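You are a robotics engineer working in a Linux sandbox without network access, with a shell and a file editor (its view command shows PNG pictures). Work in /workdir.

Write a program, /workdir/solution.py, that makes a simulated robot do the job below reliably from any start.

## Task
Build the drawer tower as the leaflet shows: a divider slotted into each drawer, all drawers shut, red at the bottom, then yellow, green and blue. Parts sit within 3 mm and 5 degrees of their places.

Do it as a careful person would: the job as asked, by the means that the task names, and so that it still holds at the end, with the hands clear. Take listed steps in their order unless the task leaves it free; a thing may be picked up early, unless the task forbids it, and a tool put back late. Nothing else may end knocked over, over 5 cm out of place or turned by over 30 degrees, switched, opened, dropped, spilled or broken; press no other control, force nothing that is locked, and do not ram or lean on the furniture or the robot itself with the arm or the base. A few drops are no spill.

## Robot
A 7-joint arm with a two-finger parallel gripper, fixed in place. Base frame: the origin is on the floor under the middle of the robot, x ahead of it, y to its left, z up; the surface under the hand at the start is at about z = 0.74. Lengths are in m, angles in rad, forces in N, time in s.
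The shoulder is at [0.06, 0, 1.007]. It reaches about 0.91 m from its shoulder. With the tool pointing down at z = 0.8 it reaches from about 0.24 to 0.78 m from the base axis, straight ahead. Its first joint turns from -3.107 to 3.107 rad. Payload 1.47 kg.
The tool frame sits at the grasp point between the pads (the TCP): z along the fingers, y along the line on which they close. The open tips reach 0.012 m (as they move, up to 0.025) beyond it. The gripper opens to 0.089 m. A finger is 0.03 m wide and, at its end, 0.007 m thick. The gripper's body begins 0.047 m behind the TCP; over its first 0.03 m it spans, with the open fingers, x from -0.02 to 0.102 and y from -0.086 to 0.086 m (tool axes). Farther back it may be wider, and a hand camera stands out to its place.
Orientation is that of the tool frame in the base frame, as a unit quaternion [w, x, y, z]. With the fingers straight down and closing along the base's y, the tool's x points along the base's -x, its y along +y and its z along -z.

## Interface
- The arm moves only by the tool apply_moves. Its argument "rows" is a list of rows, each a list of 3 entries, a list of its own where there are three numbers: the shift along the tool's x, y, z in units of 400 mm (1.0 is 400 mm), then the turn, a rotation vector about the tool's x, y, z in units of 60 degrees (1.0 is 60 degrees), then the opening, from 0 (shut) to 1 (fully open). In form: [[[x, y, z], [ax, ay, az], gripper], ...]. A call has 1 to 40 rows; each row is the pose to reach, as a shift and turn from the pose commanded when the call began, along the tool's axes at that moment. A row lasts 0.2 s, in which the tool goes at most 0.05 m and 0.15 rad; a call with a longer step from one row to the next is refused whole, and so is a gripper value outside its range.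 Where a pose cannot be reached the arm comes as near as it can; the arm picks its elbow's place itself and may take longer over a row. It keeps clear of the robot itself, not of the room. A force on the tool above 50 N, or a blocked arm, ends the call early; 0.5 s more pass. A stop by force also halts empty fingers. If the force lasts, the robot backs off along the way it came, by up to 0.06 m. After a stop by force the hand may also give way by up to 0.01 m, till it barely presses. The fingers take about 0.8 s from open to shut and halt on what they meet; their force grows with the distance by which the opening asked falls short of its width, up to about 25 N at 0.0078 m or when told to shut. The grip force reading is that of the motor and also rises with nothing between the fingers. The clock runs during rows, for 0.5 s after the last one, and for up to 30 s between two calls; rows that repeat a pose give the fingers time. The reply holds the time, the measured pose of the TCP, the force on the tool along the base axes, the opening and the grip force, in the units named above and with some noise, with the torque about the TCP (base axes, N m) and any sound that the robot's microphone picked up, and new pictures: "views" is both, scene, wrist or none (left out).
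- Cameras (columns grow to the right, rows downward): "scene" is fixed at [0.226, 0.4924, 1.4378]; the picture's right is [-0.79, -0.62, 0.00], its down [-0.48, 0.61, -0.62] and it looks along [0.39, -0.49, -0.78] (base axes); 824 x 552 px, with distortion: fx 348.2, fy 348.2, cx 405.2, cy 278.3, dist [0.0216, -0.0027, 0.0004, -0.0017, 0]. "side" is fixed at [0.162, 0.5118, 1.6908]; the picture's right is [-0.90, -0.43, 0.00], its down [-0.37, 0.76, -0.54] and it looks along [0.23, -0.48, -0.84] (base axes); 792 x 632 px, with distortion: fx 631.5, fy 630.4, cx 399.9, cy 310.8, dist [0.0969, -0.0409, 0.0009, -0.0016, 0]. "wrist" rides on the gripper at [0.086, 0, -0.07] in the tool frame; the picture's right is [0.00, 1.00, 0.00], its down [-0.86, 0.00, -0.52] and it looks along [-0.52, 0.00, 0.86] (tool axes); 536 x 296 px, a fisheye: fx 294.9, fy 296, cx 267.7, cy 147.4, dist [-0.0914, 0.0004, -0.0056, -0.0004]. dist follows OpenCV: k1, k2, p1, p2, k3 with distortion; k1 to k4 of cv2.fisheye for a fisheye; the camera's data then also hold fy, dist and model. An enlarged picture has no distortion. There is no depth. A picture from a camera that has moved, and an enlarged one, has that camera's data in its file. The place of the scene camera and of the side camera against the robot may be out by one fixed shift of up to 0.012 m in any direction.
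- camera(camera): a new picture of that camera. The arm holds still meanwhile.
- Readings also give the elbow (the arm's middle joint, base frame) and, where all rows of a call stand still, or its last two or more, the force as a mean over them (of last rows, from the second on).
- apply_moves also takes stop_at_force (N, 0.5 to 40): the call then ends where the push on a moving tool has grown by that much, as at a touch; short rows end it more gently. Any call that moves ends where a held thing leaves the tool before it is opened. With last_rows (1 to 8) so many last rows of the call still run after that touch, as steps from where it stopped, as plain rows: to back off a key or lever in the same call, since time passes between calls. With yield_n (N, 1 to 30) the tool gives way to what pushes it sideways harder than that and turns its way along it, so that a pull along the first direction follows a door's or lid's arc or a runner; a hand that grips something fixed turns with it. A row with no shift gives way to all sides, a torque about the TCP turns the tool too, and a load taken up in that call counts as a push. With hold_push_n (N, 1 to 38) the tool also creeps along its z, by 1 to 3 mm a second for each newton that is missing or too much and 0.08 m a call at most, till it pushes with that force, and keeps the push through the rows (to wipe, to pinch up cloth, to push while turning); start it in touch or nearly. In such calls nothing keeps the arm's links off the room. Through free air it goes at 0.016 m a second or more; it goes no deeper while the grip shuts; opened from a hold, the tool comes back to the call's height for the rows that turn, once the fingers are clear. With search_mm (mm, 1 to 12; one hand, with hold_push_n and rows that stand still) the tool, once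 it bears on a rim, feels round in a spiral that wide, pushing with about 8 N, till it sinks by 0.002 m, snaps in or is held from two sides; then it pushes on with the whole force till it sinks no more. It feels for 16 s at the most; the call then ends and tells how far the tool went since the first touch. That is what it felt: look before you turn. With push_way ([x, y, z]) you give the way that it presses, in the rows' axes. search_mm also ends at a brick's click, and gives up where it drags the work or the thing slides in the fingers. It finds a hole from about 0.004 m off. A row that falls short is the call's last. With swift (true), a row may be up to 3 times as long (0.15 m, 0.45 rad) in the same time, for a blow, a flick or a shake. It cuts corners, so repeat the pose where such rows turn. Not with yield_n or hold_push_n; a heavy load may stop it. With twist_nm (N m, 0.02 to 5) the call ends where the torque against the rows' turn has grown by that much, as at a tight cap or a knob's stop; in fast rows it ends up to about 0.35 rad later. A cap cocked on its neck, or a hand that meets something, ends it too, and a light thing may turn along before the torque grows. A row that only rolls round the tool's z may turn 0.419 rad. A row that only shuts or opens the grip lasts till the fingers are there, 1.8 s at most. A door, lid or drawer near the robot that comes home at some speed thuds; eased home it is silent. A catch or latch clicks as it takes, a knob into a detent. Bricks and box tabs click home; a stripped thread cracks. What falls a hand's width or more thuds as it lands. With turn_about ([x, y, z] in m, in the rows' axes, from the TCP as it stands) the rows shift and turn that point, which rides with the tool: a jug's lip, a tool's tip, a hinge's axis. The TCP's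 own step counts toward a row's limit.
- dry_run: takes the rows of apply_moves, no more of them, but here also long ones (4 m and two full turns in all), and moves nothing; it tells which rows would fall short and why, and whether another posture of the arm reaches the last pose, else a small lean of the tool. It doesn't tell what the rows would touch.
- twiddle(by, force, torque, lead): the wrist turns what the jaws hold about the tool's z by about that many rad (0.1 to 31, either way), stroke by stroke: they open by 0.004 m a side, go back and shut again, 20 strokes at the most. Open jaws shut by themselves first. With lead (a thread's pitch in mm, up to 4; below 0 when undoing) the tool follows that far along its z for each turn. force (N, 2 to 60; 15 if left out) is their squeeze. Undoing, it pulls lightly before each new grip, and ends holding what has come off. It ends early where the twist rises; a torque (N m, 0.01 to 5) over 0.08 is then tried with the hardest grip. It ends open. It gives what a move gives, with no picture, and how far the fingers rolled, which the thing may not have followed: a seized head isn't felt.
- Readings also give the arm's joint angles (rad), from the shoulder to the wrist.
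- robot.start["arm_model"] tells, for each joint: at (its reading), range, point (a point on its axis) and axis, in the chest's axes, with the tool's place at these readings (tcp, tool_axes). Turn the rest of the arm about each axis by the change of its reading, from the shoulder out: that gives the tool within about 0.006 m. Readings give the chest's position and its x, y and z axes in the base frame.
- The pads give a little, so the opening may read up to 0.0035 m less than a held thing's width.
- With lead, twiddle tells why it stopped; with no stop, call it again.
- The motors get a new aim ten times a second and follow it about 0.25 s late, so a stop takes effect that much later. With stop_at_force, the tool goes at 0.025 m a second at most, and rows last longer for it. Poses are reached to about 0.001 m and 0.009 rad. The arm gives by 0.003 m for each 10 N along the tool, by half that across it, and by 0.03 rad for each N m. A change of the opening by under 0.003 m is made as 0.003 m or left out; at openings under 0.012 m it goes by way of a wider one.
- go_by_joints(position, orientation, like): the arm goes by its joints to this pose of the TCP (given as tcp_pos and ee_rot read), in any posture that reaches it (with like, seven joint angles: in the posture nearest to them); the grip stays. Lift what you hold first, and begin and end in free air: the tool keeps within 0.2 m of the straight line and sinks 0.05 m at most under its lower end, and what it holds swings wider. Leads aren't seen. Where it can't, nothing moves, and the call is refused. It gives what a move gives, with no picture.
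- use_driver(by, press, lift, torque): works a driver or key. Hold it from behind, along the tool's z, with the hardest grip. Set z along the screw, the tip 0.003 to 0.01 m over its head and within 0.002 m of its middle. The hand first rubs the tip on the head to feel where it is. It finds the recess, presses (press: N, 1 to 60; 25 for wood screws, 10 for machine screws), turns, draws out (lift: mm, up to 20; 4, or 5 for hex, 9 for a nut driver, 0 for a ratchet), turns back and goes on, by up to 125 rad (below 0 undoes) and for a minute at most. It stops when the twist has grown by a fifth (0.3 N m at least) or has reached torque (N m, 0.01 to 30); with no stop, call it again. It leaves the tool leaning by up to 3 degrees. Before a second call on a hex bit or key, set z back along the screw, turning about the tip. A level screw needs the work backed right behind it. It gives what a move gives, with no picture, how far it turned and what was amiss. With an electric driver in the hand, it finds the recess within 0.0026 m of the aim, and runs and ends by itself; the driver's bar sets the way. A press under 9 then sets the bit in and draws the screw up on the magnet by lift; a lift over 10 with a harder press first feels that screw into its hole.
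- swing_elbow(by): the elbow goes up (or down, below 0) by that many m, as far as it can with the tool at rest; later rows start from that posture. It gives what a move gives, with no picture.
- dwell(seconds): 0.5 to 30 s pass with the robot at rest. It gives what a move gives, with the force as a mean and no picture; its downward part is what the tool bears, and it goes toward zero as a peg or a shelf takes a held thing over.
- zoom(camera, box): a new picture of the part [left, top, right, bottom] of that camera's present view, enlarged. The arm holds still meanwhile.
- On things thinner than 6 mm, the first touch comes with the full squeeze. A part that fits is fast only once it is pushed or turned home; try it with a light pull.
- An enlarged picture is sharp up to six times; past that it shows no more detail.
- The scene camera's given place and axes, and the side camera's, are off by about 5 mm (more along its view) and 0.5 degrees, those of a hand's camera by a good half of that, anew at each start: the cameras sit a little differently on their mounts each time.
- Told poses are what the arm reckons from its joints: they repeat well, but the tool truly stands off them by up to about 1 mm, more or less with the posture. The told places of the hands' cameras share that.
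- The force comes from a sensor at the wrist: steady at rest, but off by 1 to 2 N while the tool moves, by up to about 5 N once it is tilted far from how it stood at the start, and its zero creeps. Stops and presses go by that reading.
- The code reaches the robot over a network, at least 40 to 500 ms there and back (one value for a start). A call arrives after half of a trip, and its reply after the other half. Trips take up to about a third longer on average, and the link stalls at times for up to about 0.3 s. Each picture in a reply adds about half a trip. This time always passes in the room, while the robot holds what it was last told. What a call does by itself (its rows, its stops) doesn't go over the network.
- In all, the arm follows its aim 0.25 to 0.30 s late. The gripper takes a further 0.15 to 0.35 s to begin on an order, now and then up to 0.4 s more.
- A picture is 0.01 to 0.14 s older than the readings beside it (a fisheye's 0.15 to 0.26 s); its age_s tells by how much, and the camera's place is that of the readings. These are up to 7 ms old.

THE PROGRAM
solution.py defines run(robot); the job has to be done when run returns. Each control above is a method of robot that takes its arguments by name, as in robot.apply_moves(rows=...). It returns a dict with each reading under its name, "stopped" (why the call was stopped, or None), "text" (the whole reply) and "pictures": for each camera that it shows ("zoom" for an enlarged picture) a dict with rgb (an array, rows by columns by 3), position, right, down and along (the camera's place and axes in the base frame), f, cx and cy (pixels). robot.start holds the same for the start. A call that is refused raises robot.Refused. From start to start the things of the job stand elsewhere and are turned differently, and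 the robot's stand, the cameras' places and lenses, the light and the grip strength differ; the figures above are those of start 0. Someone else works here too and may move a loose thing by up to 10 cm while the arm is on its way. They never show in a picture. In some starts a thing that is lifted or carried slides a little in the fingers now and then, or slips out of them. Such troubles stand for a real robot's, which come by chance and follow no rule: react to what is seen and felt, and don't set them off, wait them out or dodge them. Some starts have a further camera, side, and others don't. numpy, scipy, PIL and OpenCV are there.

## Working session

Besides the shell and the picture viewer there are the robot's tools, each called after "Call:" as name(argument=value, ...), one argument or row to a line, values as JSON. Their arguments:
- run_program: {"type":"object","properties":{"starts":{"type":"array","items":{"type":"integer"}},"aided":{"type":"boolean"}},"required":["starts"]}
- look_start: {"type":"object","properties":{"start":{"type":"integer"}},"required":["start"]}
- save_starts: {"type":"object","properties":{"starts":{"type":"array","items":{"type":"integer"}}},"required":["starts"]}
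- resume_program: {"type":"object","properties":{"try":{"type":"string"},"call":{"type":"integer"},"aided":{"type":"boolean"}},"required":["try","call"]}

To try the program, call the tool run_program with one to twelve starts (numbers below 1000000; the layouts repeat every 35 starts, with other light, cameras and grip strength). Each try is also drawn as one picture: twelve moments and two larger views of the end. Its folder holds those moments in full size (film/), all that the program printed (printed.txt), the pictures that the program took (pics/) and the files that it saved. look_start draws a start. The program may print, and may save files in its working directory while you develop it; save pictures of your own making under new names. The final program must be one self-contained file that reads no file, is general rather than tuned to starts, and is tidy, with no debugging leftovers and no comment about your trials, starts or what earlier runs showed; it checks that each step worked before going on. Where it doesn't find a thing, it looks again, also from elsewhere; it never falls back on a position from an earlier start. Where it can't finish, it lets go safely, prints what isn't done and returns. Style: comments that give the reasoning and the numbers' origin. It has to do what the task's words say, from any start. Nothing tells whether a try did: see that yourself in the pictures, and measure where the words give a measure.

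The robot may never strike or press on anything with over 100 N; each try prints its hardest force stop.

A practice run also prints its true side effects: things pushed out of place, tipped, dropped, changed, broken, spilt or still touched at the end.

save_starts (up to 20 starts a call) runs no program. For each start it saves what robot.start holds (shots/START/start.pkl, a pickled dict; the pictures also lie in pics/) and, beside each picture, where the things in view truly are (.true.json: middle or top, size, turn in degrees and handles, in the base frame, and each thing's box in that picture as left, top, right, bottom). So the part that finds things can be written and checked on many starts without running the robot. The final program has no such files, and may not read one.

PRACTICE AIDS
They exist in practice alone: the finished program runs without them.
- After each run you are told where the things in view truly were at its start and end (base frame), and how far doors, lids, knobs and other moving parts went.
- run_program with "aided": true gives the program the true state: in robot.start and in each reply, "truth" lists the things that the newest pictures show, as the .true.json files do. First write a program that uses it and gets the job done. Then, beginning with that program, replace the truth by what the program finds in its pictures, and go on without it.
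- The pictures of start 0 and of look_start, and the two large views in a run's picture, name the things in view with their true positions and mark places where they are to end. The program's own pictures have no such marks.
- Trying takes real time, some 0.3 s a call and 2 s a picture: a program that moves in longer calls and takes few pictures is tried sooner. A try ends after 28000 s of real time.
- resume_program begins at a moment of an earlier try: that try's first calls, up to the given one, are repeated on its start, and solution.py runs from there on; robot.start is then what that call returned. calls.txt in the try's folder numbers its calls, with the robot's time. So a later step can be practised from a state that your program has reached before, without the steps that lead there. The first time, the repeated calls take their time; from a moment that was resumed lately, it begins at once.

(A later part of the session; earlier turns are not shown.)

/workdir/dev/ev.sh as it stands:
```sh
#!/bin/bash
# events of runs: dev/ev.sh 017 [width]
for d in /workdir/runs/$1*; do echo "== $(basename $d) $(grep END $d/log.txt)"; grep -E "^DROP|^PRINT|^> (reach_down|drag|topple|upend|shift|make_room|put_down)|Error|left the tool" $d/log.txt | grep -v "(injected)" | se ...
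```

Call:
run_program(
  starts=[113,114,115,116,117,118,119,120,121,122,123,124],
)

```text
start 113: the program ran to its end; ended at 884 s after 461 calls; force stops 0; side effects: none; picture: runs/038_start113/film.png
truly, at the start (base frame, m): weighted foot plate middle [0.589, -0.034, 0.749], turned 79.0 degrees; tier frame middle [0.62, 0.139, 0.763], turned 46.0 degrees; red stacking drawer middle [0.779, -0.339, 0.757], turned -40.0 degrees; black divider middle [0.5, -0.446, 0.758], turned -94.0 degrees; tier frame middle [0.791, 0.037, 0.763], turned 88.0 degrees; yellow stacking drawer middle [0.544, -0.165, 0.757], turned -82.0 degrees; black divider middle [0.536, -0.448, 0.758], turned -94.0 degrees; tier frame middle [0.538, 0.378, 0.763], turned -86.0 degrees; green stacking drawer middle [0.749, -0.185, 0.757], turned -93.0 degrees; black divider middle [0.572, -0.451, 0.758], turned -94.0 degrees; tier frame middle [0.707, 0.324, 0.763], turned 56.0 degrees; blue stacking drawer middle [0.587, -0.292, 0.757], turned -92.0 degrees; black divider middle [0.608, -0.453, 0.758], turned -94.0 degrees; tower top cover middle [0.724, -0.532, 0.754], turned -57.0 degrees
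truly, at the end (base frame, m): weighted foot plate middle [0.589, -0.034, 0.749], turned 79.0 degrees; tier frame middle [0.59, -0.034, 0.775], turned -101.0 degrees; red stacking drawer middle [0.577, -0.031, 0.772], turned -101.0 degrees; black divider middle [0.59, -0.034, 0.772], turned 79.0 degrees; tier frame middle [0.59, -0.033, 0.855], turned -101.0 degrees; yellow stacking drawer middle [0.577, -0.032, 0.812], turned -101.0 degrees; black divider middle [0.59, -0.034, 0.812], turned -101.0 degrees; tier frame middle [0.59, -0.033, 0.815], turned -101.0 degrees; green stacking drawer middle [0.577, -0.031, 0.852], turned -101.0 degrees; black divider middle [0.59, -0.033, 0.852], turned -101.0 degrees; tier frame middle [0.59, -0.033, 0.895], turned -101.0 degrees; blue stacking drawer middle [0.577, -0.031, 0.892], turned -101.0 degrees; black divider middle [0.59, -0.034, 0.892], turned -101.0 degrees; tower top cover middle [0.59, -0.033, 0.926], turned -101.0 degrees
truly, parts that move: door lever turns from 0 (shut) to 40 (open) degrees: -0 at the start, -0 to -0 on the way, -0 at the end

start 114: the program ran to its end; ended at 1231 s after 611 calls; force stops 0; side effects: none; picture: runs/038_start114/film.png
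truly, at the start (base frame, m): weighted foot plate middle [0.708, -0.089, 0.749], turned -74.0 degrees; tier frame middle [0.488, -0.062, 0.763], turned 92.0 degrees; red stacking drawer middle [0.721, -0.357, 0.757], turned -86.0 degrees; black divider middle [0.47, -0.455, 0.758], turned -105.0 degrees; tier frame middle [0.634, 0.095, 0.763], turned 177.0 degrees; yellow stacking drawer middle [0.504, -0.215, 0.757], turned -85.0 degrees; black divider middle [0.505, -0.465, 0.758], turned -105.0 degrees; tier frame middle [0.542, 0.266, 0.763], turned -25.0 degrees; green stacking drawer middle [0.671, -0.22, 0.757], turned -94.0 degrees; black divider middle [0.539, -0.475, 0.758], turned -105.0 degrees; tier frame middle [0.717, 0.248, 0.763], turned -166.0 degrees; blue stacking drawer middle [0.539, -0.337, 0.757], turned -97.0 degrees; black divider middle [0.574, -0.484, 0.758], turned -105.0 degrees; tower top cover middle [0.736, -0.504, 0.754], turned -101.0 degrees; divider block middle [0.522, -0.47, 0.746], turned -105.0 degrees
truly, at the end (base frame, m): weighted foot plate middle [0.708, -0.089, 0.749], turned -74.0 degrees; tier frame middle [0.709, -0.09, 0.775], turned -74.0 degrees; red stacking drawer middle [0.696, -0.093, 0.772], turned -74.0 degrees; black divider middle [0.709, -0.089, 0.812], turned -74.0 degrees; tier frame middle [0.709, -0.09, 0.815], turned -74.0 degrees; yellow stacking drawer middle [0.696, -0.093, 0.812], turned -74.0 degrees; black divider middle [0.709, -0.09, 0.772], turned -74.0 degrees; tier frame middle [0.709, -0.089, 0.895], turned -74.0 degrees; green stacking drawer middle [0.696, -0.092, 0.852], turned -74.0 degrees; black divider middle [0.709, -0.089, 0.852], turned -74.0 degrees; tier frame middle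 [0.709, -0.089, 0.855], turned -74.0 degrees; blue stacking drawer middle [0.697, -0.092, 0.892], turned -74.0 degrees; black divider middle [0.71, -0.089, 0.892], turned -74.0 degrees; tower top cover middle [0.709, -0.089, 0.926], turned -74.0 degrees
truly, parts that move: door lever turns from 0 (shut) to 40 (open) degrees: -0 at the start, -0 to -0 on the way, -0 at the end

start 115: the program ran to its end; ended at 757 s after 405 calls; force stops 0; side effects: none; picture: runs/038_start115/film.png
truly, at the start (base frame, m): weighted foot plate middle [0.593, 0.07, 0.749], turned -33.0 degrees; tier frame middle [0.414, 0.184, 0.763], turned 147.0 degrees; red stacking drawer middle [0.599, -0.19, 0.757], turned -90.0 degrees; black divider middle [0.368, -0.372, 0.758], turned -57.0 degrees; tier frame middle [0.623, 0.216, 0.763], turned -91.0 degrees; yellow stacking drawer middle [0.426, -0.037, 0.757], turned 82.0 degrees; black divider middle [0.398, -0.353, 0.758], turned -57.0 degrees; tier frame middle [0.427, 0.405, 0.763], turned -95.0 degrees; green stacking drawer middle [0.607, -0.072, 0.757], turned -88.0 degrees; black divider middle [0.428, -0.333, 0.758], turned -57.0 degrees; tier frame middle [0.643, 0.388, 0.763], turned -135.0 degrees; blue stacking drawer middle [0.415, -0.175, 0.757], turned -113.0 degrees; black divider middle [0.458, -0.314, 0.758], turned -57.0 degrees; tower top cover middle [0.631, -0.363, 0.754], turned 130.0 degrees; drawer tower leaflet middle [0.842, 0.015, 0.873], turned -87.0 degrees; divider block middle [0.413, -0.343, 0.746], turned -57.0 degrees
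truly, at the end (base frame, m): weighted foot plate middle [0.593, 0.07, 0.749], turned -33.0 degrees; tier frame middle [0.593, 0.07, 0.815], turned 147.0 degrees; red stacking drawer middle [0.6, 0.081, 0.772], turned 147.0 degrees; black divider middle [0.593, 0.07, 0.892], turned -33.0 degrees; tier frame middle [0.593, 0.07, 0.775], turned 147.0 degrees; yellow stacking drawer middle [0.6, 0.081, 0.812], turned 147.0 degrees; black divider middle [0.592, 0.07, 0.852], turned -33.0 degrees; tier frame middle [0.593, 0.07, 0.895], turned 147.0 degrees; green stacking drawer middle [0.6, 0.081, 0.852], turned 147.0 degrees; black divider middle [0.593, 0.07, 0.812], turned -33.0 degrees; tier frame middle [0.593, 0.07, 0.855], turned 147.0 degrees; blue stacking drawer middle [0.6, 0.081, 0.892], turned 147.0 degrees; black divider middle [0.593, 0.07, 0.772], turned -33.0 degrees; tower top cover middle [0.593, 0.07, 0.926], turned 147.0 degrees

start 116: the program ran to its end; ended at 1125 s after 514 calls; force stops 0; side effects: none; picture: runs/038_start116/film.png
truly, at the start (base frame, m): weighted foot plate middle [0.415, -0.06, 0.749], turned -148.0 degrees; tier frame middle [0.383, 0.118, 0.763], turned 19.0 degrees; red stacking drawer middle [0.613, -0.346, 0.757], turned -85.0 degrees; black divider middle [0.455, -0.524, 0.758], turned -77.0 degrees; tier frame middle [0.576, 0.115, 0.763], turned -133.0 degrees; yellow stacking drawer middle [0.461, -0.212, 0.757], turned -83.0 degrees; black divider middle [0.49, -0.515, 0.758], turned -77.0 degrees; tier frame middle [0.587, 0.308, 0.763], turned 32.0 degrees; green stacking drawer middle [0.631, -0.182, 0.757], turned -178.0 degrees; black divider middle [0.525, -0.507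, 0.758], turned -77.0 degrees; tier frame middle [0.581, -0.04, 0.763], turned -88.0 degrees; blue stacking drawer middle [0.446, -0.366, 0.757], turned -60.0 degrees; black divider middle [0.56, -0.499, 0.758], turned -77.0 degrees; tower top cover middle [0.709, -0.463, 0.754], turned -91.0 degrees
truly, at the end (base frame, m): weighted foot plate middle [0.415, -0.06, 0.749], turned -148.0 degrees; tier frame middle [0.415, -0.06, 0.815], turned 32.0 degrees; red stacking drawer middle [0.421, -0.071, 0.772], turned 32.0 degrees; black divider middle [0.415, -0.06, 0.772], turned 32.0 degrees; tier frame middle [0.415, -0.059, 0.855], turned 32.0 degrees; yellow stacking drawer middle [0.422, -0.071, 0.812], turned 32.0 degrees; black divider middle [0.415, -0.06, 0.852], turned 32.0 degrees; tier frame middle [0.415, -0.059, 0.895], turned 32.0 degrees; green stacking drawer middle [0.422, -0.071, 0.852], turned 32.0 degrees; black divider middle [0.415, -0.06, 0.812], turned 32.0 degrees; tier frame middle [0.415, -0.06, 0.775], turned 32.0 degrees; blue stacking drawer middle [0.423, -0.071, 0.892], turned 32.0 degrees; black divider middle [0.415, -0.06, 0.892], turned 32.0 degrees; tower top cover middle [0.415, -0.06, 0.926], turned 32.0 degrees
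truly, parts that move: door lever turns from 0 (shut) to 40 (open) degrees: -0 at the start, -0 to -0 on the way, -0 at the end

start 117: the program ran to its end; ended at 750 s after 403 calls; force stops 0; side effects: none; picture: runs/038_start117/film.png
truly, at the start (base frame, m): weighted foot plate middle [0.532, 0.072, 0.749], turned -105.0 degrees; tier frame middle [0.314, 0.174, 0.763], turned -164.0 degrees; red stacking drawer middle [0.571, -0.212, 0.757], turned -88.0 degrees; black divider middle [0.315, -0.357, 0.758], turned -76.0 degrees; tier frame middle [0.493, 0.246, 0.763], turned 162.0 degrees; yellow stacking drawer middle [0.378, 0.01, 0.757], turned 172.0 degrees; black divider middle [0.35, -0.348, 0.758], turned -76.0 degrees; tier frame middle [0.387, 0.486, 0.763], turned -164.0 degrees; green stacking drawer middle [0.527, -0.07, 0.757], turned 93.0 degrees; black divider middle [0.385, -0.34, 0.758], turned -76.0 degrees; tier frame middle [0.647, 0.417, 0.763], turned -37.0 degrees; blue stacking drawer middle [0.364, -0.171, 0.757], turned -72.0 degrees; black divider middle [0.42, -0.331, 0.758], turned -76.0 degrees; tower top cover middle [0.603, -0.374, 0.754], turned 110.0 degrees; divider block middle [0.367, -0.344, 0.746], turned -76.0 degrees
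truly, at the end (base frame, m): weighted foot plate middle [0.532, 0.072, 0.749], turned -105.0 degrees; tier frame middle [0.532, 0.072, 0.775], turned -105.0 degrees; red stacking drawer middle [0.52, 0.076, 0.772], turned -105.0 degrees; black divider middle [0.533, 0.071, 0.892], turned 75.0 degrees; tier frame middle [0.532, 0.071, 0.815], turned -105.0 degrees; yellow stacking drawer middle [0.52, 0.075, 0.812], turned -105.0 degrees; black divider middle [0.533, 0.072, 0.852], turned -105.0 degrees; tier frame middle [0.533, 0.072, 0.895], turned -105.0 degrees; green stacking drawer middle [0.52, 0.075, 0.852], turned -105.0 degrees; black divider middle [0.533, 0.072, 0.812], turned -105.0 degrees; tier frame middle [0.533, 0.071, 0.855], turned -105.0 degrees; blue stacking drawer middle [0.52, 0.075, 0.892], turned -105.0 degrees; black divider middle [0.532, 0.072, 0.772], turned -105.0 degrees; tower top cover middle [0.533, 0.072, 0.926], turned 75.0 degrees; drawer tower leaflet middle [0.749, 0.074, 0.873], turned -83.0 degrees

start 118: the program ran to its end; ended at 1178 s after 562 calls; force stops 0; side effects: none; picture: runs/038_start118/film.png
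truly, at the start (base frame, m): weighted foot plate middle [0.451, -0.077, 0.749], turned -52.0 degrees; tier frame middle [0.524, 0.065, 0.763], turned -91.0 degrees; red stacking drawer middle [0.623, -0.342, 0.757], turned -90.0 degrees; black divider middle [0.438, -0.514, 0.758], turned -75.0 degrees; tier frame middle [0.655, 0.023, 0.763], turned 0.0 degrees; yellow stacking drawer middle [0.455, -0.229, 0.757], turned -89.0 degrees; black divider middle [0.473, -0.505, 0.758], turned -75.0 degrees; tier frame middle [0.445, 0.251, 0.763], turned -154.0 degrees; green stacking drawer middle [0.624, -0.161, 0.757], turned -82.0 degrees; black divider middle [0.508, -0.496, 0.758], turned -75.0 degrees; tier frame middle [0.695, 0.167, 0.763], turned 99.0 degrees; blue stacking drawer middle [0.46, -0.347, 0.757], turned -92.0 degrees; black divider middle [0.542, -0.486, 0.758], turned -75.0 degrees; tower top cover middle [0.759, -0.516, 0.754], turned -43.0 degrees; drawer tower leaflet middle [0.846, -0.165, 0.873], turned -96.0 degrees; divider block middle [0.49, -0.5, 0.746], turned -75.0 degrees
truly, at the end (base frame, m): weighted foot plate middle [0.451, -0.077, 0.749], turned -51.0 degrees; tier frame middle [0.451, -0.078, 0.775], turned 129.0 degrees; red stacking drawer middle [0.461, -0.07, 0.772], turned 129.0 degrees; black divider middle [0.45, -0.077, 0.892], turned -52.0 degrees; tier frame middle [0.451, -0.078, 0.815], turned 128.0 degrees; yellow stacking drawer middle [0.461, -0.07, 0.812], turned 129.0 degrees; black divider middle [0.451, -0.079, 0.852], turned -51.0 degrees; tier frame middle [0.451, -0.078, 0.895], turned 128.0 degrees; green stacking drawer middle [0.461, -0.07, 0.852], turned 129.0 degrees; black divider middle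 [0.451, -0.078, 0.772], turned -51.0 degrees; tier frame middle [0.451, -0.078, 0.855], turned 128.0 degrees; blue stacking drawer middle [0.461, -0.07, 0.892], turned 128.0 degrees; black divider middle [0.451, -0.078, 0.812], turned 129.0 degrees; tower top cover middle [0.451, -0.078, 0.926], turned -52.0 degrees
truly, parts that move: door lever turns from 0 (shut) to 40 (open) degrees: -0 at the start, -0 to -0 on the way, -0 at the end

start 119: the program ran to its end; ended at 675 s after 391 calls; force stops 0; side effects: none; picture: runs/038_start119/film.png
truly, at the start (base frame, m): weighted foot plate middle [0.687, 0.055, 0.749], turned -104.0 degrees; tier frame middle [0.521, 0.031, 0.763], turned -75.0 degrees; red stacking drawer middle [0.684, -0.255, 0.757], turned -99.0 degrees; black divider middle [0.437, -0.354, 0.758], turned -89.0 degrees; tier frame middle [0.672, 0.236, 0.763], turned -144.0 degrees; yellow stacking drawer middle [0.493, -0.103, 0.757], turned -84.0 degrees; black divider middle [0.473, -0.354, 0.758], turned -89.0 degrees; tier frame middle [0.509, 0.35, 0.763], turned -79.0 degrees; green stacking drawer middle [0.664, -0.112, 0.757], turned -82.0 degrees; black divider middle [0.509, -0.354, 0.758], turned -89.0 degrees; tier frame middle [0.506, 0.197, 0.763], turned 0.0 degrees; blue stacking drawer middle [0.514, -0.231, 0.757], turned -94.0 degrees; black divider middle [0.545, -0.353, 0.758], turned -89.0 degrees; tower top cover middle [0.757, -0.387, 0.754], turned 76.0 degrees; divider block middle [0.491, -0.354, 0.746], turned -89.0 degrees
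truly, at the end (base frame, m): weighted foot plate middle [0.687, 0.055, 0.749], turned -104.0 degrees; tier frame middle [0.688, 0.055, 0.775], turned -104.0 degrees; red stacking drawer middle [0.675, 0.058, 0.772], turned -104.0 degrees; black divider middle [0.689, 0.054, 0.892], turned -104.0 degrees; tier frame middle [0.688, 0.055, 0.855], turned -104.0 degrees; yellow stacking drawer middle [0.675, 0.058, 0.812], turned -104.0 degrees; black divider middle [0.689, 0.054, 0.852], turned -104.0 degrees; tier frame middle [0.688, 0.055, 0.895], turned -104.0 degrees; green stacking drawer middle [0.675, 0.058, 0.852], turned -104.0 degrees; black divider middle [0.688, 0.054, 0.812], turned -104.0 degrees; tier frame middle [0.688, 0.055, 0.815], turned -104.0 degrees; blue stacking drawer middle [0.676, 0.057, 0.892], turned -104.0 degrees; black divider middle [0.687, 0.056, 0.772], turned -104.0 degrees; tower top cover middle [0.688, 0.055, 0.926], turned 76.0 degrees
truly, parts that move: door lever turns from 0 (shut) to 40 (open) degrees: -0 at the start, -0 to -0 on the way, -0 at the end

start 120: the program ran to its end; ended at 910 s after 459 calls; force stops 0; side effects: none; picture: runs/038_start120/film.png
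truly, at the start (base frame, m): weighted foot plate middle [0.542, -0.083, 0.749], turned -98.0 degrees; tier frame middle [0.355, -0.02, 0.763], turned -155.0 degrees; red stacking drawer middle [0.611, -0.375, 0.757], turned -87.0 degrees; black divider middle [0.327, -0.462, 0.758], turned -93.0 degrees; tier frame middle [0.517, 0.081, 0.763], turned -89.0 degrees; yellow stacking drawer middle [0.366, -0.205, 0.757], turned -119.0 degrees; black divider middle [0.363, -0.464, 0.758], turned -93.0 degrees; tier frame middle [0.391, 0.204, 0.763], turned -94.0 degrees; green stacking drawer middle [0.534, -0.223, 0.757], turned -86.0 degrees; black divider middle [0.399, -0.466, 0.758], turned -93.0 degrees; tier frame middle [0.659, 0.296, 0.763], turned 85.0 degrees; blue stacking drawer middle [0.373, -0.344, 0.757], turned -97.0 degrees; black divider middle [0.435, -0.468, 0.758], turned -93.0 degrees; tower top cover middle [0.6, -0.54, 0.754], turned -116.0 degrees; divider block middle [0.381, -0.465, 0.746], turned -93.0 degrees
truly, at the end (base frame, m): weighted foot plate middle [0.542, -0.083, 0.749], turned -98.0 degrees; tier frame middle [0.542, -0.084, 0.775], turned -98.0 degrees; red stacking drawer middle [0.529, -0.082, 0.772], turned -98.0 degrees; black divider middle [0.541, -0.084, 0.892], turned -98.0 degrees; tier frame middle [0.542, -0.084, 0.815], turned -98.0 degrees; yellow stacking drawer middle [0.529, -0.082, 0.812], turned -98.0 degrees; black divider middle [0.542, -0.084, 0.852], turned -98.0 degrees; tier frame middle [0.542, -0.084, 0.855], turned -98.0 degrees; green stacking drawer middle [0.529, -0.082, 0.852], turned -98.0 degrees; black divider middle [0.542, -0.084, 0.812], turned -98.0 degrees; tier frame middle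 [0.542, -0.084, 0.895], turned -98.0 degrees; blue stacking drawer middle [0.529, -0.082, 0.892], turned -98.0 degrees; black divider middle [0.542, -0.084, 0.772], turned -98.0 degrees; tower top cover middle [0.541, -0.084, 0.926], turned -98.0 degrees; drawer tower leaflet middle [0.779, -0.056, 0.873], turned -75.0 degrees
truly, parts that move: door lever turns from 0 (shut) to 40 (open) degrees: -0 at the start, -0 to -0 on the way, -0 at the end

start 121: the program ran to its end; ended at 1207 s after 605 calls; force stops 0; side effects: none; picture: runs/038_start121/film.png
truly, at the start (base frame, m): weighted foot plate middle [0.577, -0.045, 0.749], turned -100.0 degrees; tier frame middle [0.447, 0.109, 0.763], turned -105.0 degrees; red stacking drawer middle [0.608, -0.287, 0.757], turned -92.0 degrees; black divider middle [0.366, -0.367, 0.758], turned -118.0 degrees; tier frame middle [0.618, 0.103, 0.763], turned -98.0 degrees; yellow stacking drawer middle [0.411, -0.068, 0.757], turned -67.0 degrees; black divider middle [0.398, -0.384, 0.758], turned -118.0 degrees; tier frame middle [0.446, 0.37, 0.763], turned -76.0 degrees; green stacking drawer middle [0.609, -0.174, 0.757], turned -87.0 degrees; black divider middle [0.43, -0.401, 0.758], turned -118.0 degrees; tier frame middle [0.596, 0.246, 0.763], turned 97.0 degrees; blue stacking drawer middle [0.424, -0.241, 0.757], turned -102.0 degrees; black divider middle [0.462, -0.418, 0.758], turned -118.0 degrees; tower top cover middle [0.713, -0.43, 0.754], turned -157.0 degrees; divider block middle [0.414, -0.393, 0.746], turned -118.0 degrees
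truly, at the end (base frame, m): weighted foot plate middle [0.577, -0.045, 0.749], turned -100.0 degrees; tier frame middle [0.577, -0.045, 0.775], turned -100.0 degrees; red stacking drawer middle [0.563, -0.042, 0.772], turned -100.0 degrees; black divider middle [0.576, -0.044, 0.772], turned -100.0 degrees; tier frame middle [0.577, -0.045, 0.815], turned -100.0 degrees; yellow stacking drawer middle [0.564, -0.044, 0.812], turned -100.0 degrees; black divider middle [0.576, -0.046, 0.812], turned -100.0 degrees; tier frame middle [0.577, -0.045, 0.895], turned -100.0 degrees; green stacking drawer middle [0.564, -0.043, 0.852], turned -100.0 degrees; black divider middle [0.577, -0.045, 0.852], turned -100.0 degrees; tier frame middle [0.577, -0.045, 0.855], turned -100.0 degrees; blue stacking drawer middle [0.564, -0.043, 0.892], turned -100.0 degrees; black divider middle [0.577, -0.046, 0.892], turned 80.0 degrees; tower top cover middle [0.577, -0.045, 0.926], turned -100.0 degrees

start 122: the program ran to its end; ended at 1582 s after 724 calls; force stops 0; side effects: none; picture: runs/038_start122/film.png
truly, at the start (base frame, m): weighted foot plate middle [0.555, 0.014, 0.749], turned -77.0 degrees; tier frame middle [0.332, 0.165, 0.763], turned 8.0 degrees; red stacking drawer middle [0.528, -0.232, 0.757], turned -89.0 degrees; black divider middle [0.397, -0.352, 0.758], turned -119.0 degrees; tier frame middle [0.544, 0.166, 0.763], turned -90.0 degrees; yellow stacking drawer middle [0.366, -0.019, 0.757], turned -124.0 degrees; black divider middle [0.429, -0.37, 0.758], turned -119.0 degrees; tier frame middle [0.375, 0.347, 0.763], turned -61.0 degrees; green stacking drawer middle [0.538, -0.121, 0.757], turned -87.0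 degrees; black divider middle [0.46, -0.387, 0.758], turned -119.0 degrees; tier frame middle [0.563, 0.388, 0.763], turned -99.0 degrees; blue stacking drawer middle [0.39, -0.223, 0.757], turned 1.0 degrees; black divider middle [0.492, -0.405, 0.758], turned -119.0 degrees; tower top cover middle [0.642, -0.426, 0.754], turned -119.0 degrees; divider block middle [0.445, -0.379, 0.746], turned -119.0 degrees; drawer tower leaflet middle [0.759, -0.049, 0.873], turned -95.0 degrees
truly, at the end (base frame, m): weighted foot plate middle [0.555, 0.014, 0.749], turned -77.0 degrees; tier frame middle [0.555, 0.014, 0.815], turned -77.0 degrees; red stacking drawer middle [0.543, 0.011, 0.772], turned -77.0 degrees; black divider middle [0.556, 0.014, 0.772], turned -77.0 degrees; tier frame middle [0.555, 0.014, 0.775], turned -77.0 degrees; yellow stacking drawer middle [0.543, 0.011, 0.812], turned -77.0 degrees; black divider middle [0.555, 0.014, 0.812], turned -77.0 degrees; tier frame middle [0.555, 0.014, 0.855], turned -77.0 degrees; green stacking drawer middle [0.542, 0.012, 0.852], turned -77.0 degrees; black divider middle [0.555, 0.015, 0.852], turned 103.0 degrees; tier frame middle [0.555, 0.014, 0.895], turned -77.0 degrees; blue stacking drawer middle [0.543, 0.011, 0.892], turned -77.0 degrees; black divider middle [0.555, 0.014, 0.892], turned 103.0 degrees; tower top cover middle [0.555, 0.014, 0.926], turned -77.0 degrees; drawer tower leaflet middle [0.759, -0.049, 0.873], turned -95.0 degrees
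truly, parts that move: door lever turns from 0 (shut) to 40 (open) degrees: -0 at the start, -0 to -0 on the way, -0 at the end

start 123: the program ran to its end; ended at 855 s after 431 calls; force stops 0; side effects: none; picture: runs/038_start123/film.png
truly, at the start (base frame, m): weighted foot plate middle [0.687, -0.038, 0.749], turned -102.0 degrees; tier frame middle [0.505, -0.001, 0.763], turned -94.0 degrees; red stacking drawer middle [0.676, -0.285, 0.757], turned -90.0 degrees; black divider middle [0.487, -0.44, 0.758], turned -76.0 degrees; tier frame middle [0.681, 0.119, 0.763], turned -107.0 degrees; yellow stacking drawer middle [0.516, -0.122, 0.757], turned -87.0 degrees; black divider middle [0.522, -0.432, 0.758], turned -76.0 degrees; tier frame middle [0.532, 0.39, 0.763], turned -127.0 degrees; green stacking drawer middle [0.672, -0.165, 0.757], turned -91.0 degrees; black divider middle [0.557, -0.423, 0.758], turned -76.0 degrees; tier frame middle [0.702, 0.293, 0.763], turned 118.0 degrees; blue stacking drawer middle [0.512, -0.262, 0.757], turned -92.0 degrees; black divider middle [0.592, -0.415, 0.758], turned -76.0 degrees; tower top cover middle [0.741, -0.456, 0.754], turned -4.0 degrees
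truly, at the end (base frame, m): weighted foot plate middle [0.687, -0.038, 0.749], turned -102.0 degrees; tier frame middle [0.687, -0.038, 0.775], turned -102.0 degrees; red stacking drawer middle [0.674, -0.035, 0.772], turned -102.0 degrees; black divider middle [0.688, -0.038, 0.892], turned -102.0 degrees; tier frame middle [0.687, -0.038, 0.815], turned -103.0 degrees; yellow stacking drawer middle [0.675, -0.035, 0.812], turned -102.0 degrees; black divider middle [0.687, -0.039, 0.852], turned -102.0 degrees; tier frame middle [0.687, -0.039, 0.855], turned -102.0 degrees; green stacking drawer middle [0.674, -0.036, 0.852], turned -102.0 degrees; black divider middle [0.687, -0.038, 0.772], turned -102.0 degrees; tier frame middle [0.687, -0.039, 0.895], turned -103.0 degrees; blue stacking drawer middle [0.674, -0.036, 0.892], turned -102.0 degrees; black divider middle [0.687, -0.038, 0.812], turned -103.0 degrees; tower top cover middle [0.687, -0.038, 0.926], turned 77.0 degrees
truly, parts that move: door lever turns from 0 (shut) to 40 (open) degrees: -0 at the start, -0 to -0 on the way, -0 at the end

start 124: the program ran to its end; ended at 652 s after 383 calls; force stops 0; side effects: none; picture: runs/038_start124/film.png
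truly, at the start (base frame, m): weighted foot plate middle [0.701, 0.041, 0.749], turned -92.0 degrees; tier frame middle [0.473, 0.068, 0.763], turned -178.0 degrees; red stacking drawer middle [0.689, -0.24, 0.757], turned -95.0 degrees; black divider middle [0.469, -0.404, 0.758], turned -68.0 degrees; tier frame middle [0.599, 0.21, 0.763], turned -86.0 degrees; yellow stacking drawer middle [0.494, -0.061, 0.757], turned -94.0 degrees; black divider middle [0.503, -0.391, 0.758], turned -68.0 degrees; tier frame middle [0.539, 0.383, 0.763], turned 74.0 degrees; green stacking drawer middle [0.706, -0.111, 0.757], turned -93.0 degrees; black divider middle [0.536, -0.377, 0.758], turned -68.0 degrees; tier frame middle [0.777, 0.319, 0.763], turned 21.0 degrees; blue stacking drawer middle [0.516, -0.195, 0.757], turned -102.0 degrees; black divider middle [0.57, -0.363, 0.758], turned -68.0 degrees; tower top cover middle [0.743, -0.383, 0.754], turned -152.0 degrees; divider block middle [0.52, -0.384, 0.746], turned -68.0 degrees
truly, at the end (base frame, m): weighted foot plate middle [0.701, 0.041, 0.749], turned -92.0 degrees; tier frame middle [0.701, 0.041, 0.775], turned -92.0 degrees; red stacking drawer middle [0.688, 0.041, 0.772], turned -92.0 degrees; black divider middle [0.701, 0.041, 0.892], turned -92.0 degrees; tier frame middle [0.702, 0.041, 0.815], turned -92.0 degrees; yellow stacking drawer middle [0.688, 0.041, 0.812], turned -92.0 degrees; black divider middle [0.702, 0.041, 0.852], turned -92.0 degrees; tier frame middle [0.702, 0.041, 0.855], turned -92.0 degrees; green stacking drawer middle [0.689, 0.041, 0.852], turned -92.0 degrees; black divider middle [0.702, 0.04, 0.812], turned -92.0 degrees; tier frame middle [0.702, 0.041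, 0.895], turned -92.0 degrees; blue stacking drawer middle [0.688, 0.041, 0.892], turned -92.0 degrees; black divider middle [0.701, 0.04, 0.772], turned -92.0 degrees; tower top cover middle [0.701, 0.041, 0.926], turned -92.0 degrees
truly, parts that move: door lever turns from 0 (shut) to 40 (open) degrees: -0 at the start, -0 to -0 on the way, -0 at the end
```

```bash
cd /workdir; dev/ev.sh 038 60 | cut -c1-700
```

```text
== 038_start113 END 14 clock 884.2 cpu 88
[shift];
NATURAL t=239;Setback: a move ended early: stopped in row 9: the held thin;f 0.59 tilt 0.21 [ 499. -463.  764.];[reach_down];f 0.56 tilt 0.01 [603.  56. 755.];[shift];The tower is built.;
== 038_start114 END 14 clock 1230.6 cpu 131
Setback: the fingers did not close on the frame.;
NATURAL t=550;Setback: a move ended early: stopped in row 16: the held thi;f 0.61 tilt 1.53 [ 651. -274.  741.];[reach_down];f 0.63 tilt 1.57 [ 534. -259.  741.];[reach_down];
NATURAL t=737;Setback: a move ended early: stopped in row 23: the held thi;f 0.62 tilt 1.56 [ 534. -192.  741.];[reach_down];f 0.63 tilt 0.01 [ 535. -208.  754.];
NATURAL t=982;Setback: a move ended early: stopped in row 4: the held thin;f 0.51 tilt 0.00 [ 576. -305.  757.];[shift];The tower is built.;
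== 038_start115 END 14 clock 757.0 cpu 78
[shift];Setback: the fingers met something on their way to the yello;The tower is built.;
== 038_start116 END 14 clock 1125.0 cpu 103
Setback: the fingers did not close on the blue drawer.;[shift];
NATURAL t=828;Setback: a move ended early: stopped in row 7: the held thin;f 0.75 tilt 0.00 [ 709. -464.  754.];[shift];
NATURAL t=937;Setback: a move ended early: stopped in row 10: the held thi;f 0.74 tilt 0.00 [ 706. -467.  754.];[shift];The tower is built.;
== 038_start117 END 14 clock 750.3 cpu 78
Setback: the green drawer is not where it was.;The tower is built.;
== 038_start118 END 14 clock 1177.9 cpu 116

NATURAL t=380;Setback: a move ended early: stopped in row 8: the held thin;f 0.66 tilt 1.48 [ 575. -405.  741.];[reach_down];f 0.64 tilt 1.53 [ 586. -351.  741.];[reach_down];f 0.44 tilt 0.01 [ 610. -304.  755.];f 0.33 tilt 0.02 [ 610. -305.  754.];f 0.47 tilt 0.02 [ 610. -304.  754.];Setback: the fingers met something on their way to the green;[shift];[shift];The tower is built.;
== 038_start119 END 14 clock 675.4 cpu 75
Setback: the fingers did not close on the yellow drawer.;The tower is built.;
== 038_start120 END 14 clock 909.5 cpu 106

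NATURAL t=266;Setback: a move ended early: stopped in row 9: the held thin;f 0.41 tilt 0.00 [ 371. -208.  757.];f 0.27 tilt 0.01 [ 370. -208.  757.];f 0.43 tilt 0.00 [ 370. -208.  758.];f 0.37 tilt 0.00 [ 371. -207.  758.];f 0.41 tilt 0.00 [ 370. -208.  757.];f 0.33 tilt 0.00 [ 370. -208.  758.];f 0.42 tilt 0.00 [ 371. -208.  757.];The tower is built.;
== 038_start121 END 14 clock 1207.1 cpu 113
[shift];[make_room];[shift];Setback: the fingers met something on their way to the frame;
NATURAL t=700;Setback: a move ended early: stopped in row 9: the held thin;f 0.57 tilt 0.01 [ 461. -418.  758.];
NATURAL t=799;Setback: a move ended early: stopped in row 9: the held thin;f 0.65 tilt 1.57 [ 508. -439.  741.];[reach_down];f 0.61 tilt 1.53 [ 547. -441.  741.];[reach_down];f 0.56 tilt 0.01 [ 547. -443.  754.];Setback: there is nothing under the cover.;[put_down];The tower is built.;
== 038_start122 END 14 clock 1581.7 cpu 152
[shift];
NATURAL t=513;Setback: a move ended early: stopped in row 8: the held thin;f 0.60 tilt 0.10 [ 461. -387.  758.];
NATURAL t=624;Setback: a move ended early: stopped in row 4: the held thin;f 0.67 tilt 1.55 [ 443. -400.  754.];[reach_down];f 0.67 tilt 1.45 [ 553. -230.  741.];[reach_down];f 0.68 tilt 1.45 [ 552. -232.  741.];[reach_down];f 0.66 tilt 1.46 [ 553. -231.  741.];[reach_down];f 0.67 tilt 1.45 [ 553. -230.  741.];[reach_down];f 0.69 tilt 1.55 [ 553. -231.  741.];[reach_down];f 0.55 tilt 0.01 [ 553. -231.  754.];
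NATURAL t=1252;Setback: a move ended early: stopped in row 8: the held thin;f 0.54 tilt 1.55 [ 387. -412.  750.];[reach_down];f 0.69 tilt 1.57 [ 527. -232.  741.];[reach_down];f 0.60 tilt 0.01 [ 528. -231.  754.];The tower is built.;
== 038_start123 END 14 clock 854.6 cpu 76
[shift];[shift];Setback: the fingers met something on their way to the cover;The tower is built.;
== 038_start124 END 14 clock 651.9 cpu 65
[shift];The tower is built.;
```

View /workdir/runs/038_start122/film.png

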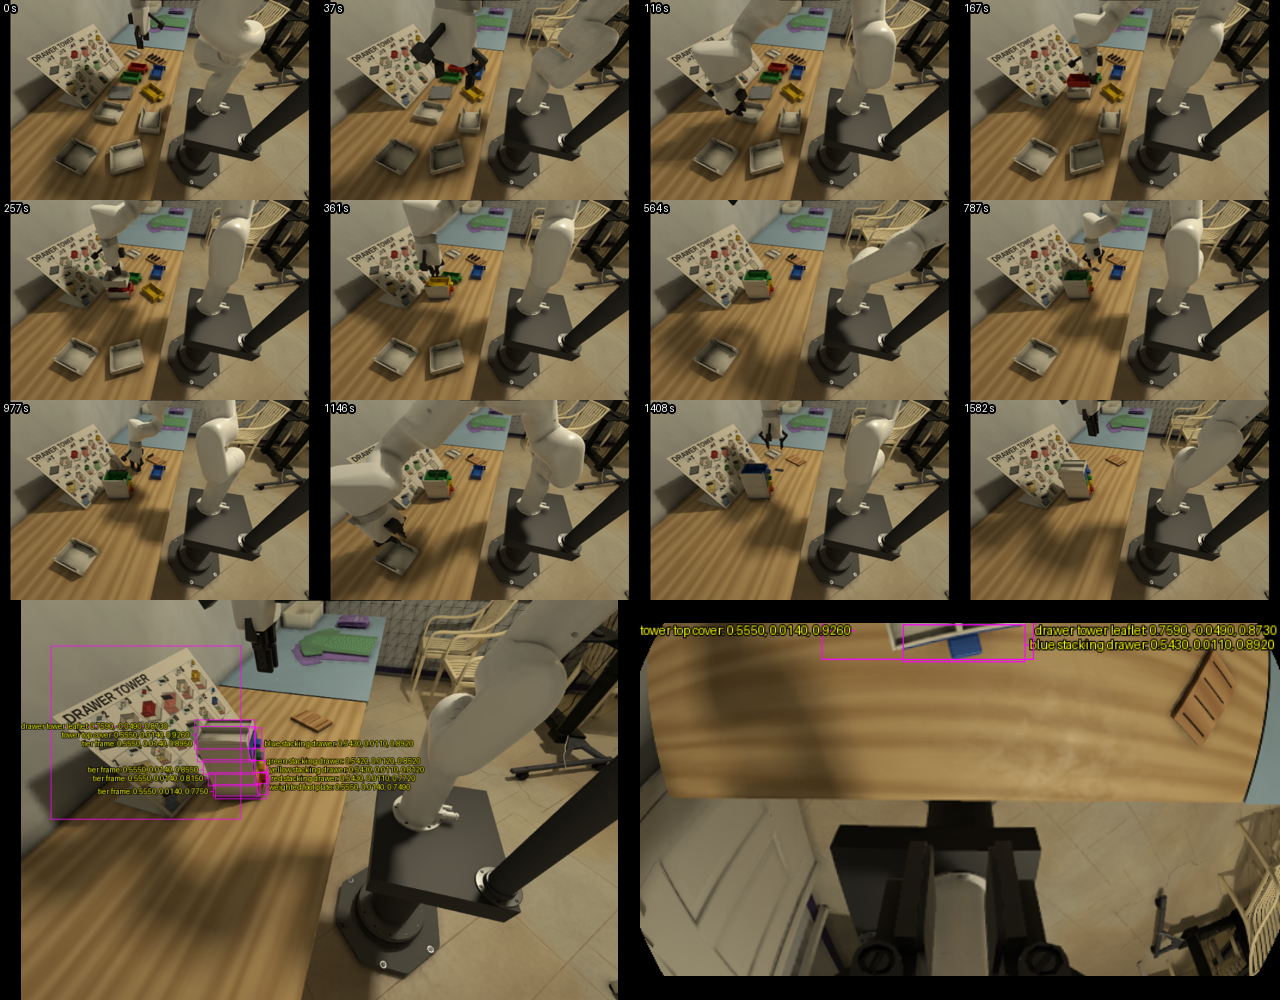

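```bash
cd /workdir; ls runs | head -30; ls runs/00[0-4]*/ | head -80; ls dev | head -80
```

```text
002_start0
003_start0
004_start0
005_start0
006_start0
007_start2
008_start1
008_start12
008_start13
008_start16
008_start17
008_start19
008_start2
008_start4
008_start5
008_start8
009_start0
010_start1
010_start3
010_start5
010_start6
010_start7
010_start9
011_start1
011_start3
011_start5
012_start10
012_start2
012_start6
012_start7
runs/002_start0/:
calls.txt
film
film.png
pics
printed.txt
solution.py

runs/003_start0/:
calls.txt
film
film.png
pics
printed.txt
solution.py

runs/004_start0/:
calls.txt
film
film.png
log.pkl
pics
printed.txt
solution.py
M1.pkl
M12.pkl
M13.pkl
M16.pkl
M17.pkl
M19.pkl
M2.pkl
M4.pkl
M5.pkl
M8.pkl
a.py
base.py
dims.pkl
dims.py
dims2.py
e1.py
e2.py
e3.py
e4.py
e5.py
ev.sh
hook.py
lib.py
old
ov.py
scen_div.py
scen_inj.py
scen_over.py
scen_pinch.py
scen_prof.py
scen_pull.py
scen_tumble.py
slides.py
src
sub.py
t_base.py
t_detect.py
t_fall.py
t_find.py
t_high.py
t_kin.py
t_leaf.py
t_leaf2.py
t_p2.py
t_p3.py
t_plan.py
t_res.py
t_shut.py
t_st.py
t_str.py
t_up.py
t_up2.py
v1.py
```

```bash
cd /workdir; ls -la runs/002_start0/pics runs/003_start0/pics | head -60; sed -n 1,60p runs/002_start0/solution.py | tail -30
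```

```text
runs/002_start0/pics:
total 8008
drwxr-xr-x 2 agent agent   4096 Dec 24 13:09 .
drwxr-xr-x 4 agent agent   4096 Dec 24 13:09 ..
-rw-r--r-- 1 agent agent    276 Jan  1  1970 000_scene.json
-rw-r--r-- 1 agent agent 585846 Jan  1  1970 000_scene.png
-rw-r--r-- 1 agent agent    275 Jan  1  1970 000_side.json
-rw-r--r-- 1 agent agent 600515 Jan  1  1970 000_side.png
-rw-r--r-- 1 agent agent    276 Jan  1  1970 000_wrist.json
-rw-r--r-- 1 agent agent 188319 Jan  1  1970 000_wrist.png
-rw-r--r-- 1 agent agent    197 Jan  1  1970 001_zoom.json
-rw-r--r-- 1 agent agent 620819 Jan  1  1970 001_zoom.png
-rw-r--r-- 1 agent agent    198 Jan  1  1970 002_zoom.json
-rw-r--r-- 1 agent agent 651078 Jan  1  1970 002_zoom.png
-rw-r--r-- 1 agent agent    199 Jan  1  1970 003_zoom.json
-rw-r--r-- 1 agent agent 617718 Jan  1  1970 003_zoom.png
-rw-r--r-- 1 agent agent    198 Jan  1  1970 004_zoom.json
-rw-r--r-- 1 agent agent 617751 Jan  1  1970 004_zoom.png
-rw-r--r-- 1 agent agent    198 Jan  1  1970 005_zoom.json
-rw-r--r-- 1 agent agent 648645 Jan  1  1970 005_zoom.png
-rw-r--r-- 1 agent agent    199 Jan  1  1970 006_zoom.json
-rw-r--r-- 1 agent agent 522568 Jan  1  1970 006_zoom.png
-rw-r--r-- 1 agent agent    200 Jan  1  1970 007_zoom.json
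-rw-r--r-- 1 agent agent 495977 Jan  1  1970 007_zoom.png
-rw-r--r-- 1 agent agent    198 Jan  1  1970 008_zoom.json
-rw-r--r-- 1 agent agent 476085 Jan  1  1970 008_zoom.png
-rw-r--r-- 1 agent agent    198 Jan  1  1970 009_zoom.json
-rw-r--r-- 1 agent agent 519008 Jan  1  1970 009_zoom.png
-rw-r--r-- 1 agent agent    199 Jan  1  1970 010_zoom.json
-rw-r--r-- 1 agent agent 524980 Jan  1  1970 010_zoom.png
-rw-r--r-- 1 agent agent    197 Jan  1  1970 011_zoom.json
-rw-r--r-- 1 agent agent 524279 Jan  1  1970 011_zoom.png
-rw-r--r-- 1 agent agent    197 Jan  1  1970 012_zoom.json
-rw-r--r-- 1 agent agent 510960 Jan  1  1970 012_zoom.png

runs/003_start0/pics:
total 10264
drwxr-xr-x 2 agent agent   4096 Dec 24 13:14 .
drwxr-xr-x 4 agent agent   4096 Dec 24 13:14 ..
-rw-r--r-- 1 agent agent    276 Jan  1  1970 000_scene.json
-rw-r--r-- 1 agent agent 585846 Jan  1  1970 000_scene.png
-rw-r--r-- 1 agent agent    275 Jan  1  1970 000_side.json
-rw-r--r-- 1 agent agent 600515 Jan  1  1970 000_side.png
-rw-r--r-- 1 agent agent    276 Jan  1  1970 000_wrist.json
-rw-r--r-- 1 agent agent 188319 Jan  1  1970 000_wrist.png
-rw-r--r-- 1 agent agent    274 Jan  1  1970 002_wrist.json
-rw-r--r-- 1 agent agent 189274 Jan  1  1970 002_wrist.png
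-rw-r--r-- 1 agent agent    273 Jan  1  1970 003_wrist.json
-rw-r--r-- 1 agent agent 191790 Jan  1  1970 003_wrist.png
-rw-r--r-- 1 agent agent    277 Jan  1  1970 009_wrist.json
-rw-r--r-- 1 agent agent 188414 Jan  1  1970 009_wrist.png
-rw-r--r-- 1 agent agent    199 Jan  1  1970 010_zoom.json
-rw-r--r-- 1 agent agent 278308 Jan  1  1970 010_zoom.png
-rw-r--r-- 1 agent agent    278 Jan  1  1970 015_wrist.json
-rw-r--r-- 1 agent agent 185528 Jan  1  1970 015_wrist.png
-rw-r--r-- 1 agent agent    198 Jan  1  1970 016_zoom.json
-rw-r--r-- 1 agent agent 274309 Jan  1  1970 016_zoom.png
-rw-r--r-- 1 agent agent    276 Jan  1  1970 021_wrist.json
-rw-r--r-- 1 agent agent 198220 Jan  1  1970 021_wrist.png
-rw-r--r-- 1 agent agent    199 Jan  1  1970 022_zoom.json
import numpy as np, pickle
from PIL import Image
def run(robot):
    s=robot.start
    print({k:(v if k!='pictures' else list(v)) for k,v in s.items()})
    for k,p in s['pictures'].items(): print(k,{a:b for a,b in p.items() if a!='rgb'})
    for i,b in enumerate([[40,30,330,340],[40,120,200,260],[130,30,290,170],[100,200,260,340],[170,110,330,250],[160,350,270,460],[170,495,290,595],[240,280,330,360],[360,100,450,180],[430,160,530,230],[370,240,460,315],[270,210,360,285]]):
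        r=robot.zoom(camera='side',box=b)
        p=r['pictures']['zoom']
        print({a:b for a,b in p.items() if a!='rgb'}, p['rgb'].shape)
    print(r['text'])
```

View /workdir/runs/002_start0/pics/001_zoom.png

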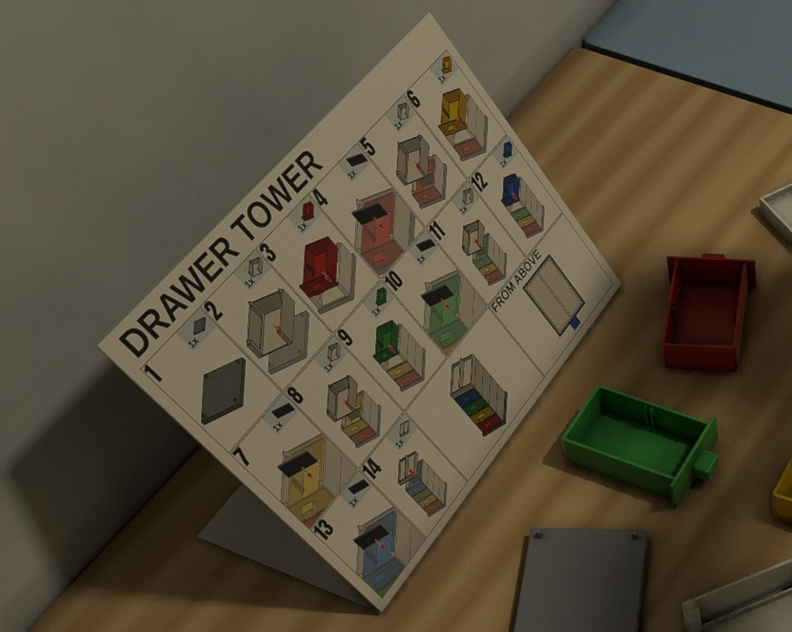

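View /workdir/runs/002_start0/pics/012_zoom.png

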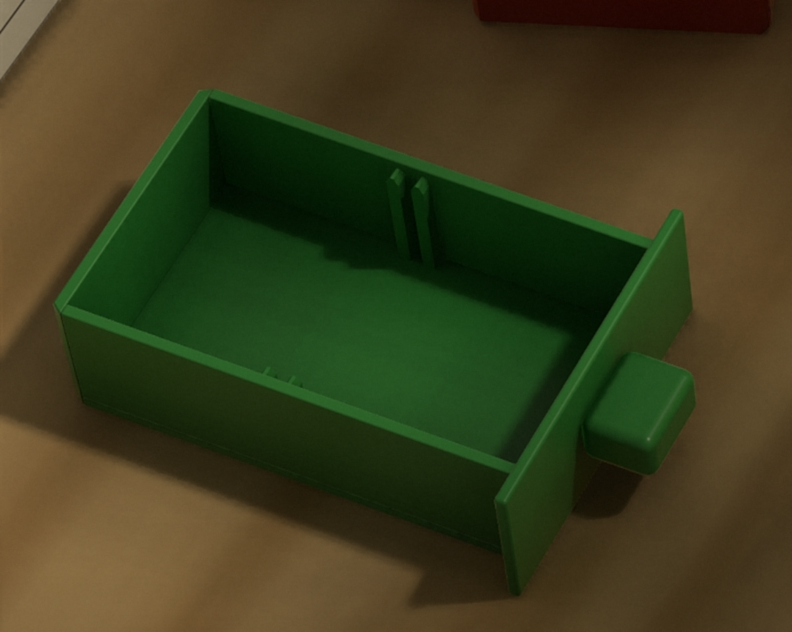

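```bash
cd /workdir; grep -n -E "reach_down|stand_up|lay_out|found|NATURAL|Setback" runs/038_start122/printed.txt | cut -c1-200 | head -40; echo; grep -n -B14 -A6 "nothing under" runs/038_start121/printed.txt | cut -c1-190
```

```text
(no output)
```

```bash
cd /workdir; grep -n "^def \|^class \|^[A-Z_]* *=" dev/src/25_fallen.py dev/src/45_rescue.py; sed -n '/^def find_fallen/,$p' dev/src/25_fallen.py
```

```text
dev/src/25_fallen.py:9:class Strokes:
dev/src/25_fallen.py:60:def edges_in_space(strokes, spot):
dev/src/25_fallen.py:92:def corner_pose(origin, first, second):
dev/src/25_fallen.py:97:def corners_among(edges):
dev/src/25_fallen.py:109:def likely_poses(shape, strokes, spot, count):
dev/src/25_fallen.py:129:def face_hues(shape, T, views, things):
dev/src/25_fallen.py:137:def novelty(shape, T, strokes, things):
dev/src/25_fallen.py:144:def find_fallen(views, shape, own_hue, spot, guesses, things):
dev/src/45_rescue.py:6:LYING = pose((14 * MM, 0, 1.2 * MM), np.array([[0, 0, -1], [-1, 0, 0], [0, 1, 0]]))
dev/src/45_rescue.py:11:END_GRIP = Grip(inv(LYING) @ downward((-7 * MM, 0, 3 * MM), 0, 1.0) @ pose((FINGER * MM, 0, -tip_reach(63.2 * MM))),
dev/src/45_rescue.py:15:def end_grip_cost(lying, things):
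dev/src/45_rescue.py:22:def lying_poses(T):
dev/src/45_rescue.py:28:def things_near(point, things):
dev/src/45_rescue.py:32:def snatches(T, things, play, squeeze=0.0):
dev/src/45_rescue.py:69:def room_to_seize(middle, yaw, things):
dev/src/45_rescue.py:79:def slides(T, things):
dev/src/45_rescue.py:101:def plan_drag(T, things):
dev/src/45_rescue.py:120:def plan_laying(T, grip, things, ground):
dev/src/45_rescue.py:137:def plan_topple(part, things):
dev/src/45_rescue.py:153:WITHDRAWN = pose((0, 0, -0.055))            # so far back along the fingers, they are clear of such a part
dev/src/45_rescue.py:156:def front_grips(shape):
dev/src/45_rescue.py:169:def plan_upending(part, things, ground):
def find_fallen(views, shape, own_hue, spot, guesses, things):
    """The best pose for a part that has fallen near a spot, however it lies, as (worth, pose)."""
    strokes = [Strokes(view, things) for view in views]

    def worth(fit):
        # A shadow has the part's outline, but not its colour; and two things cannot be in one place.
        strange = np.median(norm(face_hues(shape, fit.T, views, things) - own_hue, axis=1))
        points = apply(fit.T, shape.surface)
        sunk = max(TABLE - points[:, 2].min(), -room_for(points, 0, things) / 2, 2 * MM)
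        taken = any(thing.shape is shape and norm(thing.middle - points.mean(0)) < 0.015 for thing in things)
        return ((fit.match + novelty(shape, fit.T, strokes, things)) / 2 * (fit.seen / len(views)) ** 0.25
                - 0.6 * strange - 30 * (sunk - 2 * MM) - taken)

    def best_of(starts, shift, turn):
        return max((Fit(shape, T, views, any_way(shift, turn), things) for T in starts), key=worth)

    fit = best_of(likely_poses(shape, strokes, spot, 16) + guesses, 4 * MM, 0.08)
    # Its body has the same outline after half a turn about any of its axes.
    middle = pose(shape.body.mean(0))
    fit = best_of([fit.T @ middle @ pose(turn=np.pi * axis) @ inv(middle) for axis in np.eye(4)[:, :3]], 3 * MM, 0.04)
    return worth(fit), min(same_poses(shape, fit.T), key=tilt_of)
```

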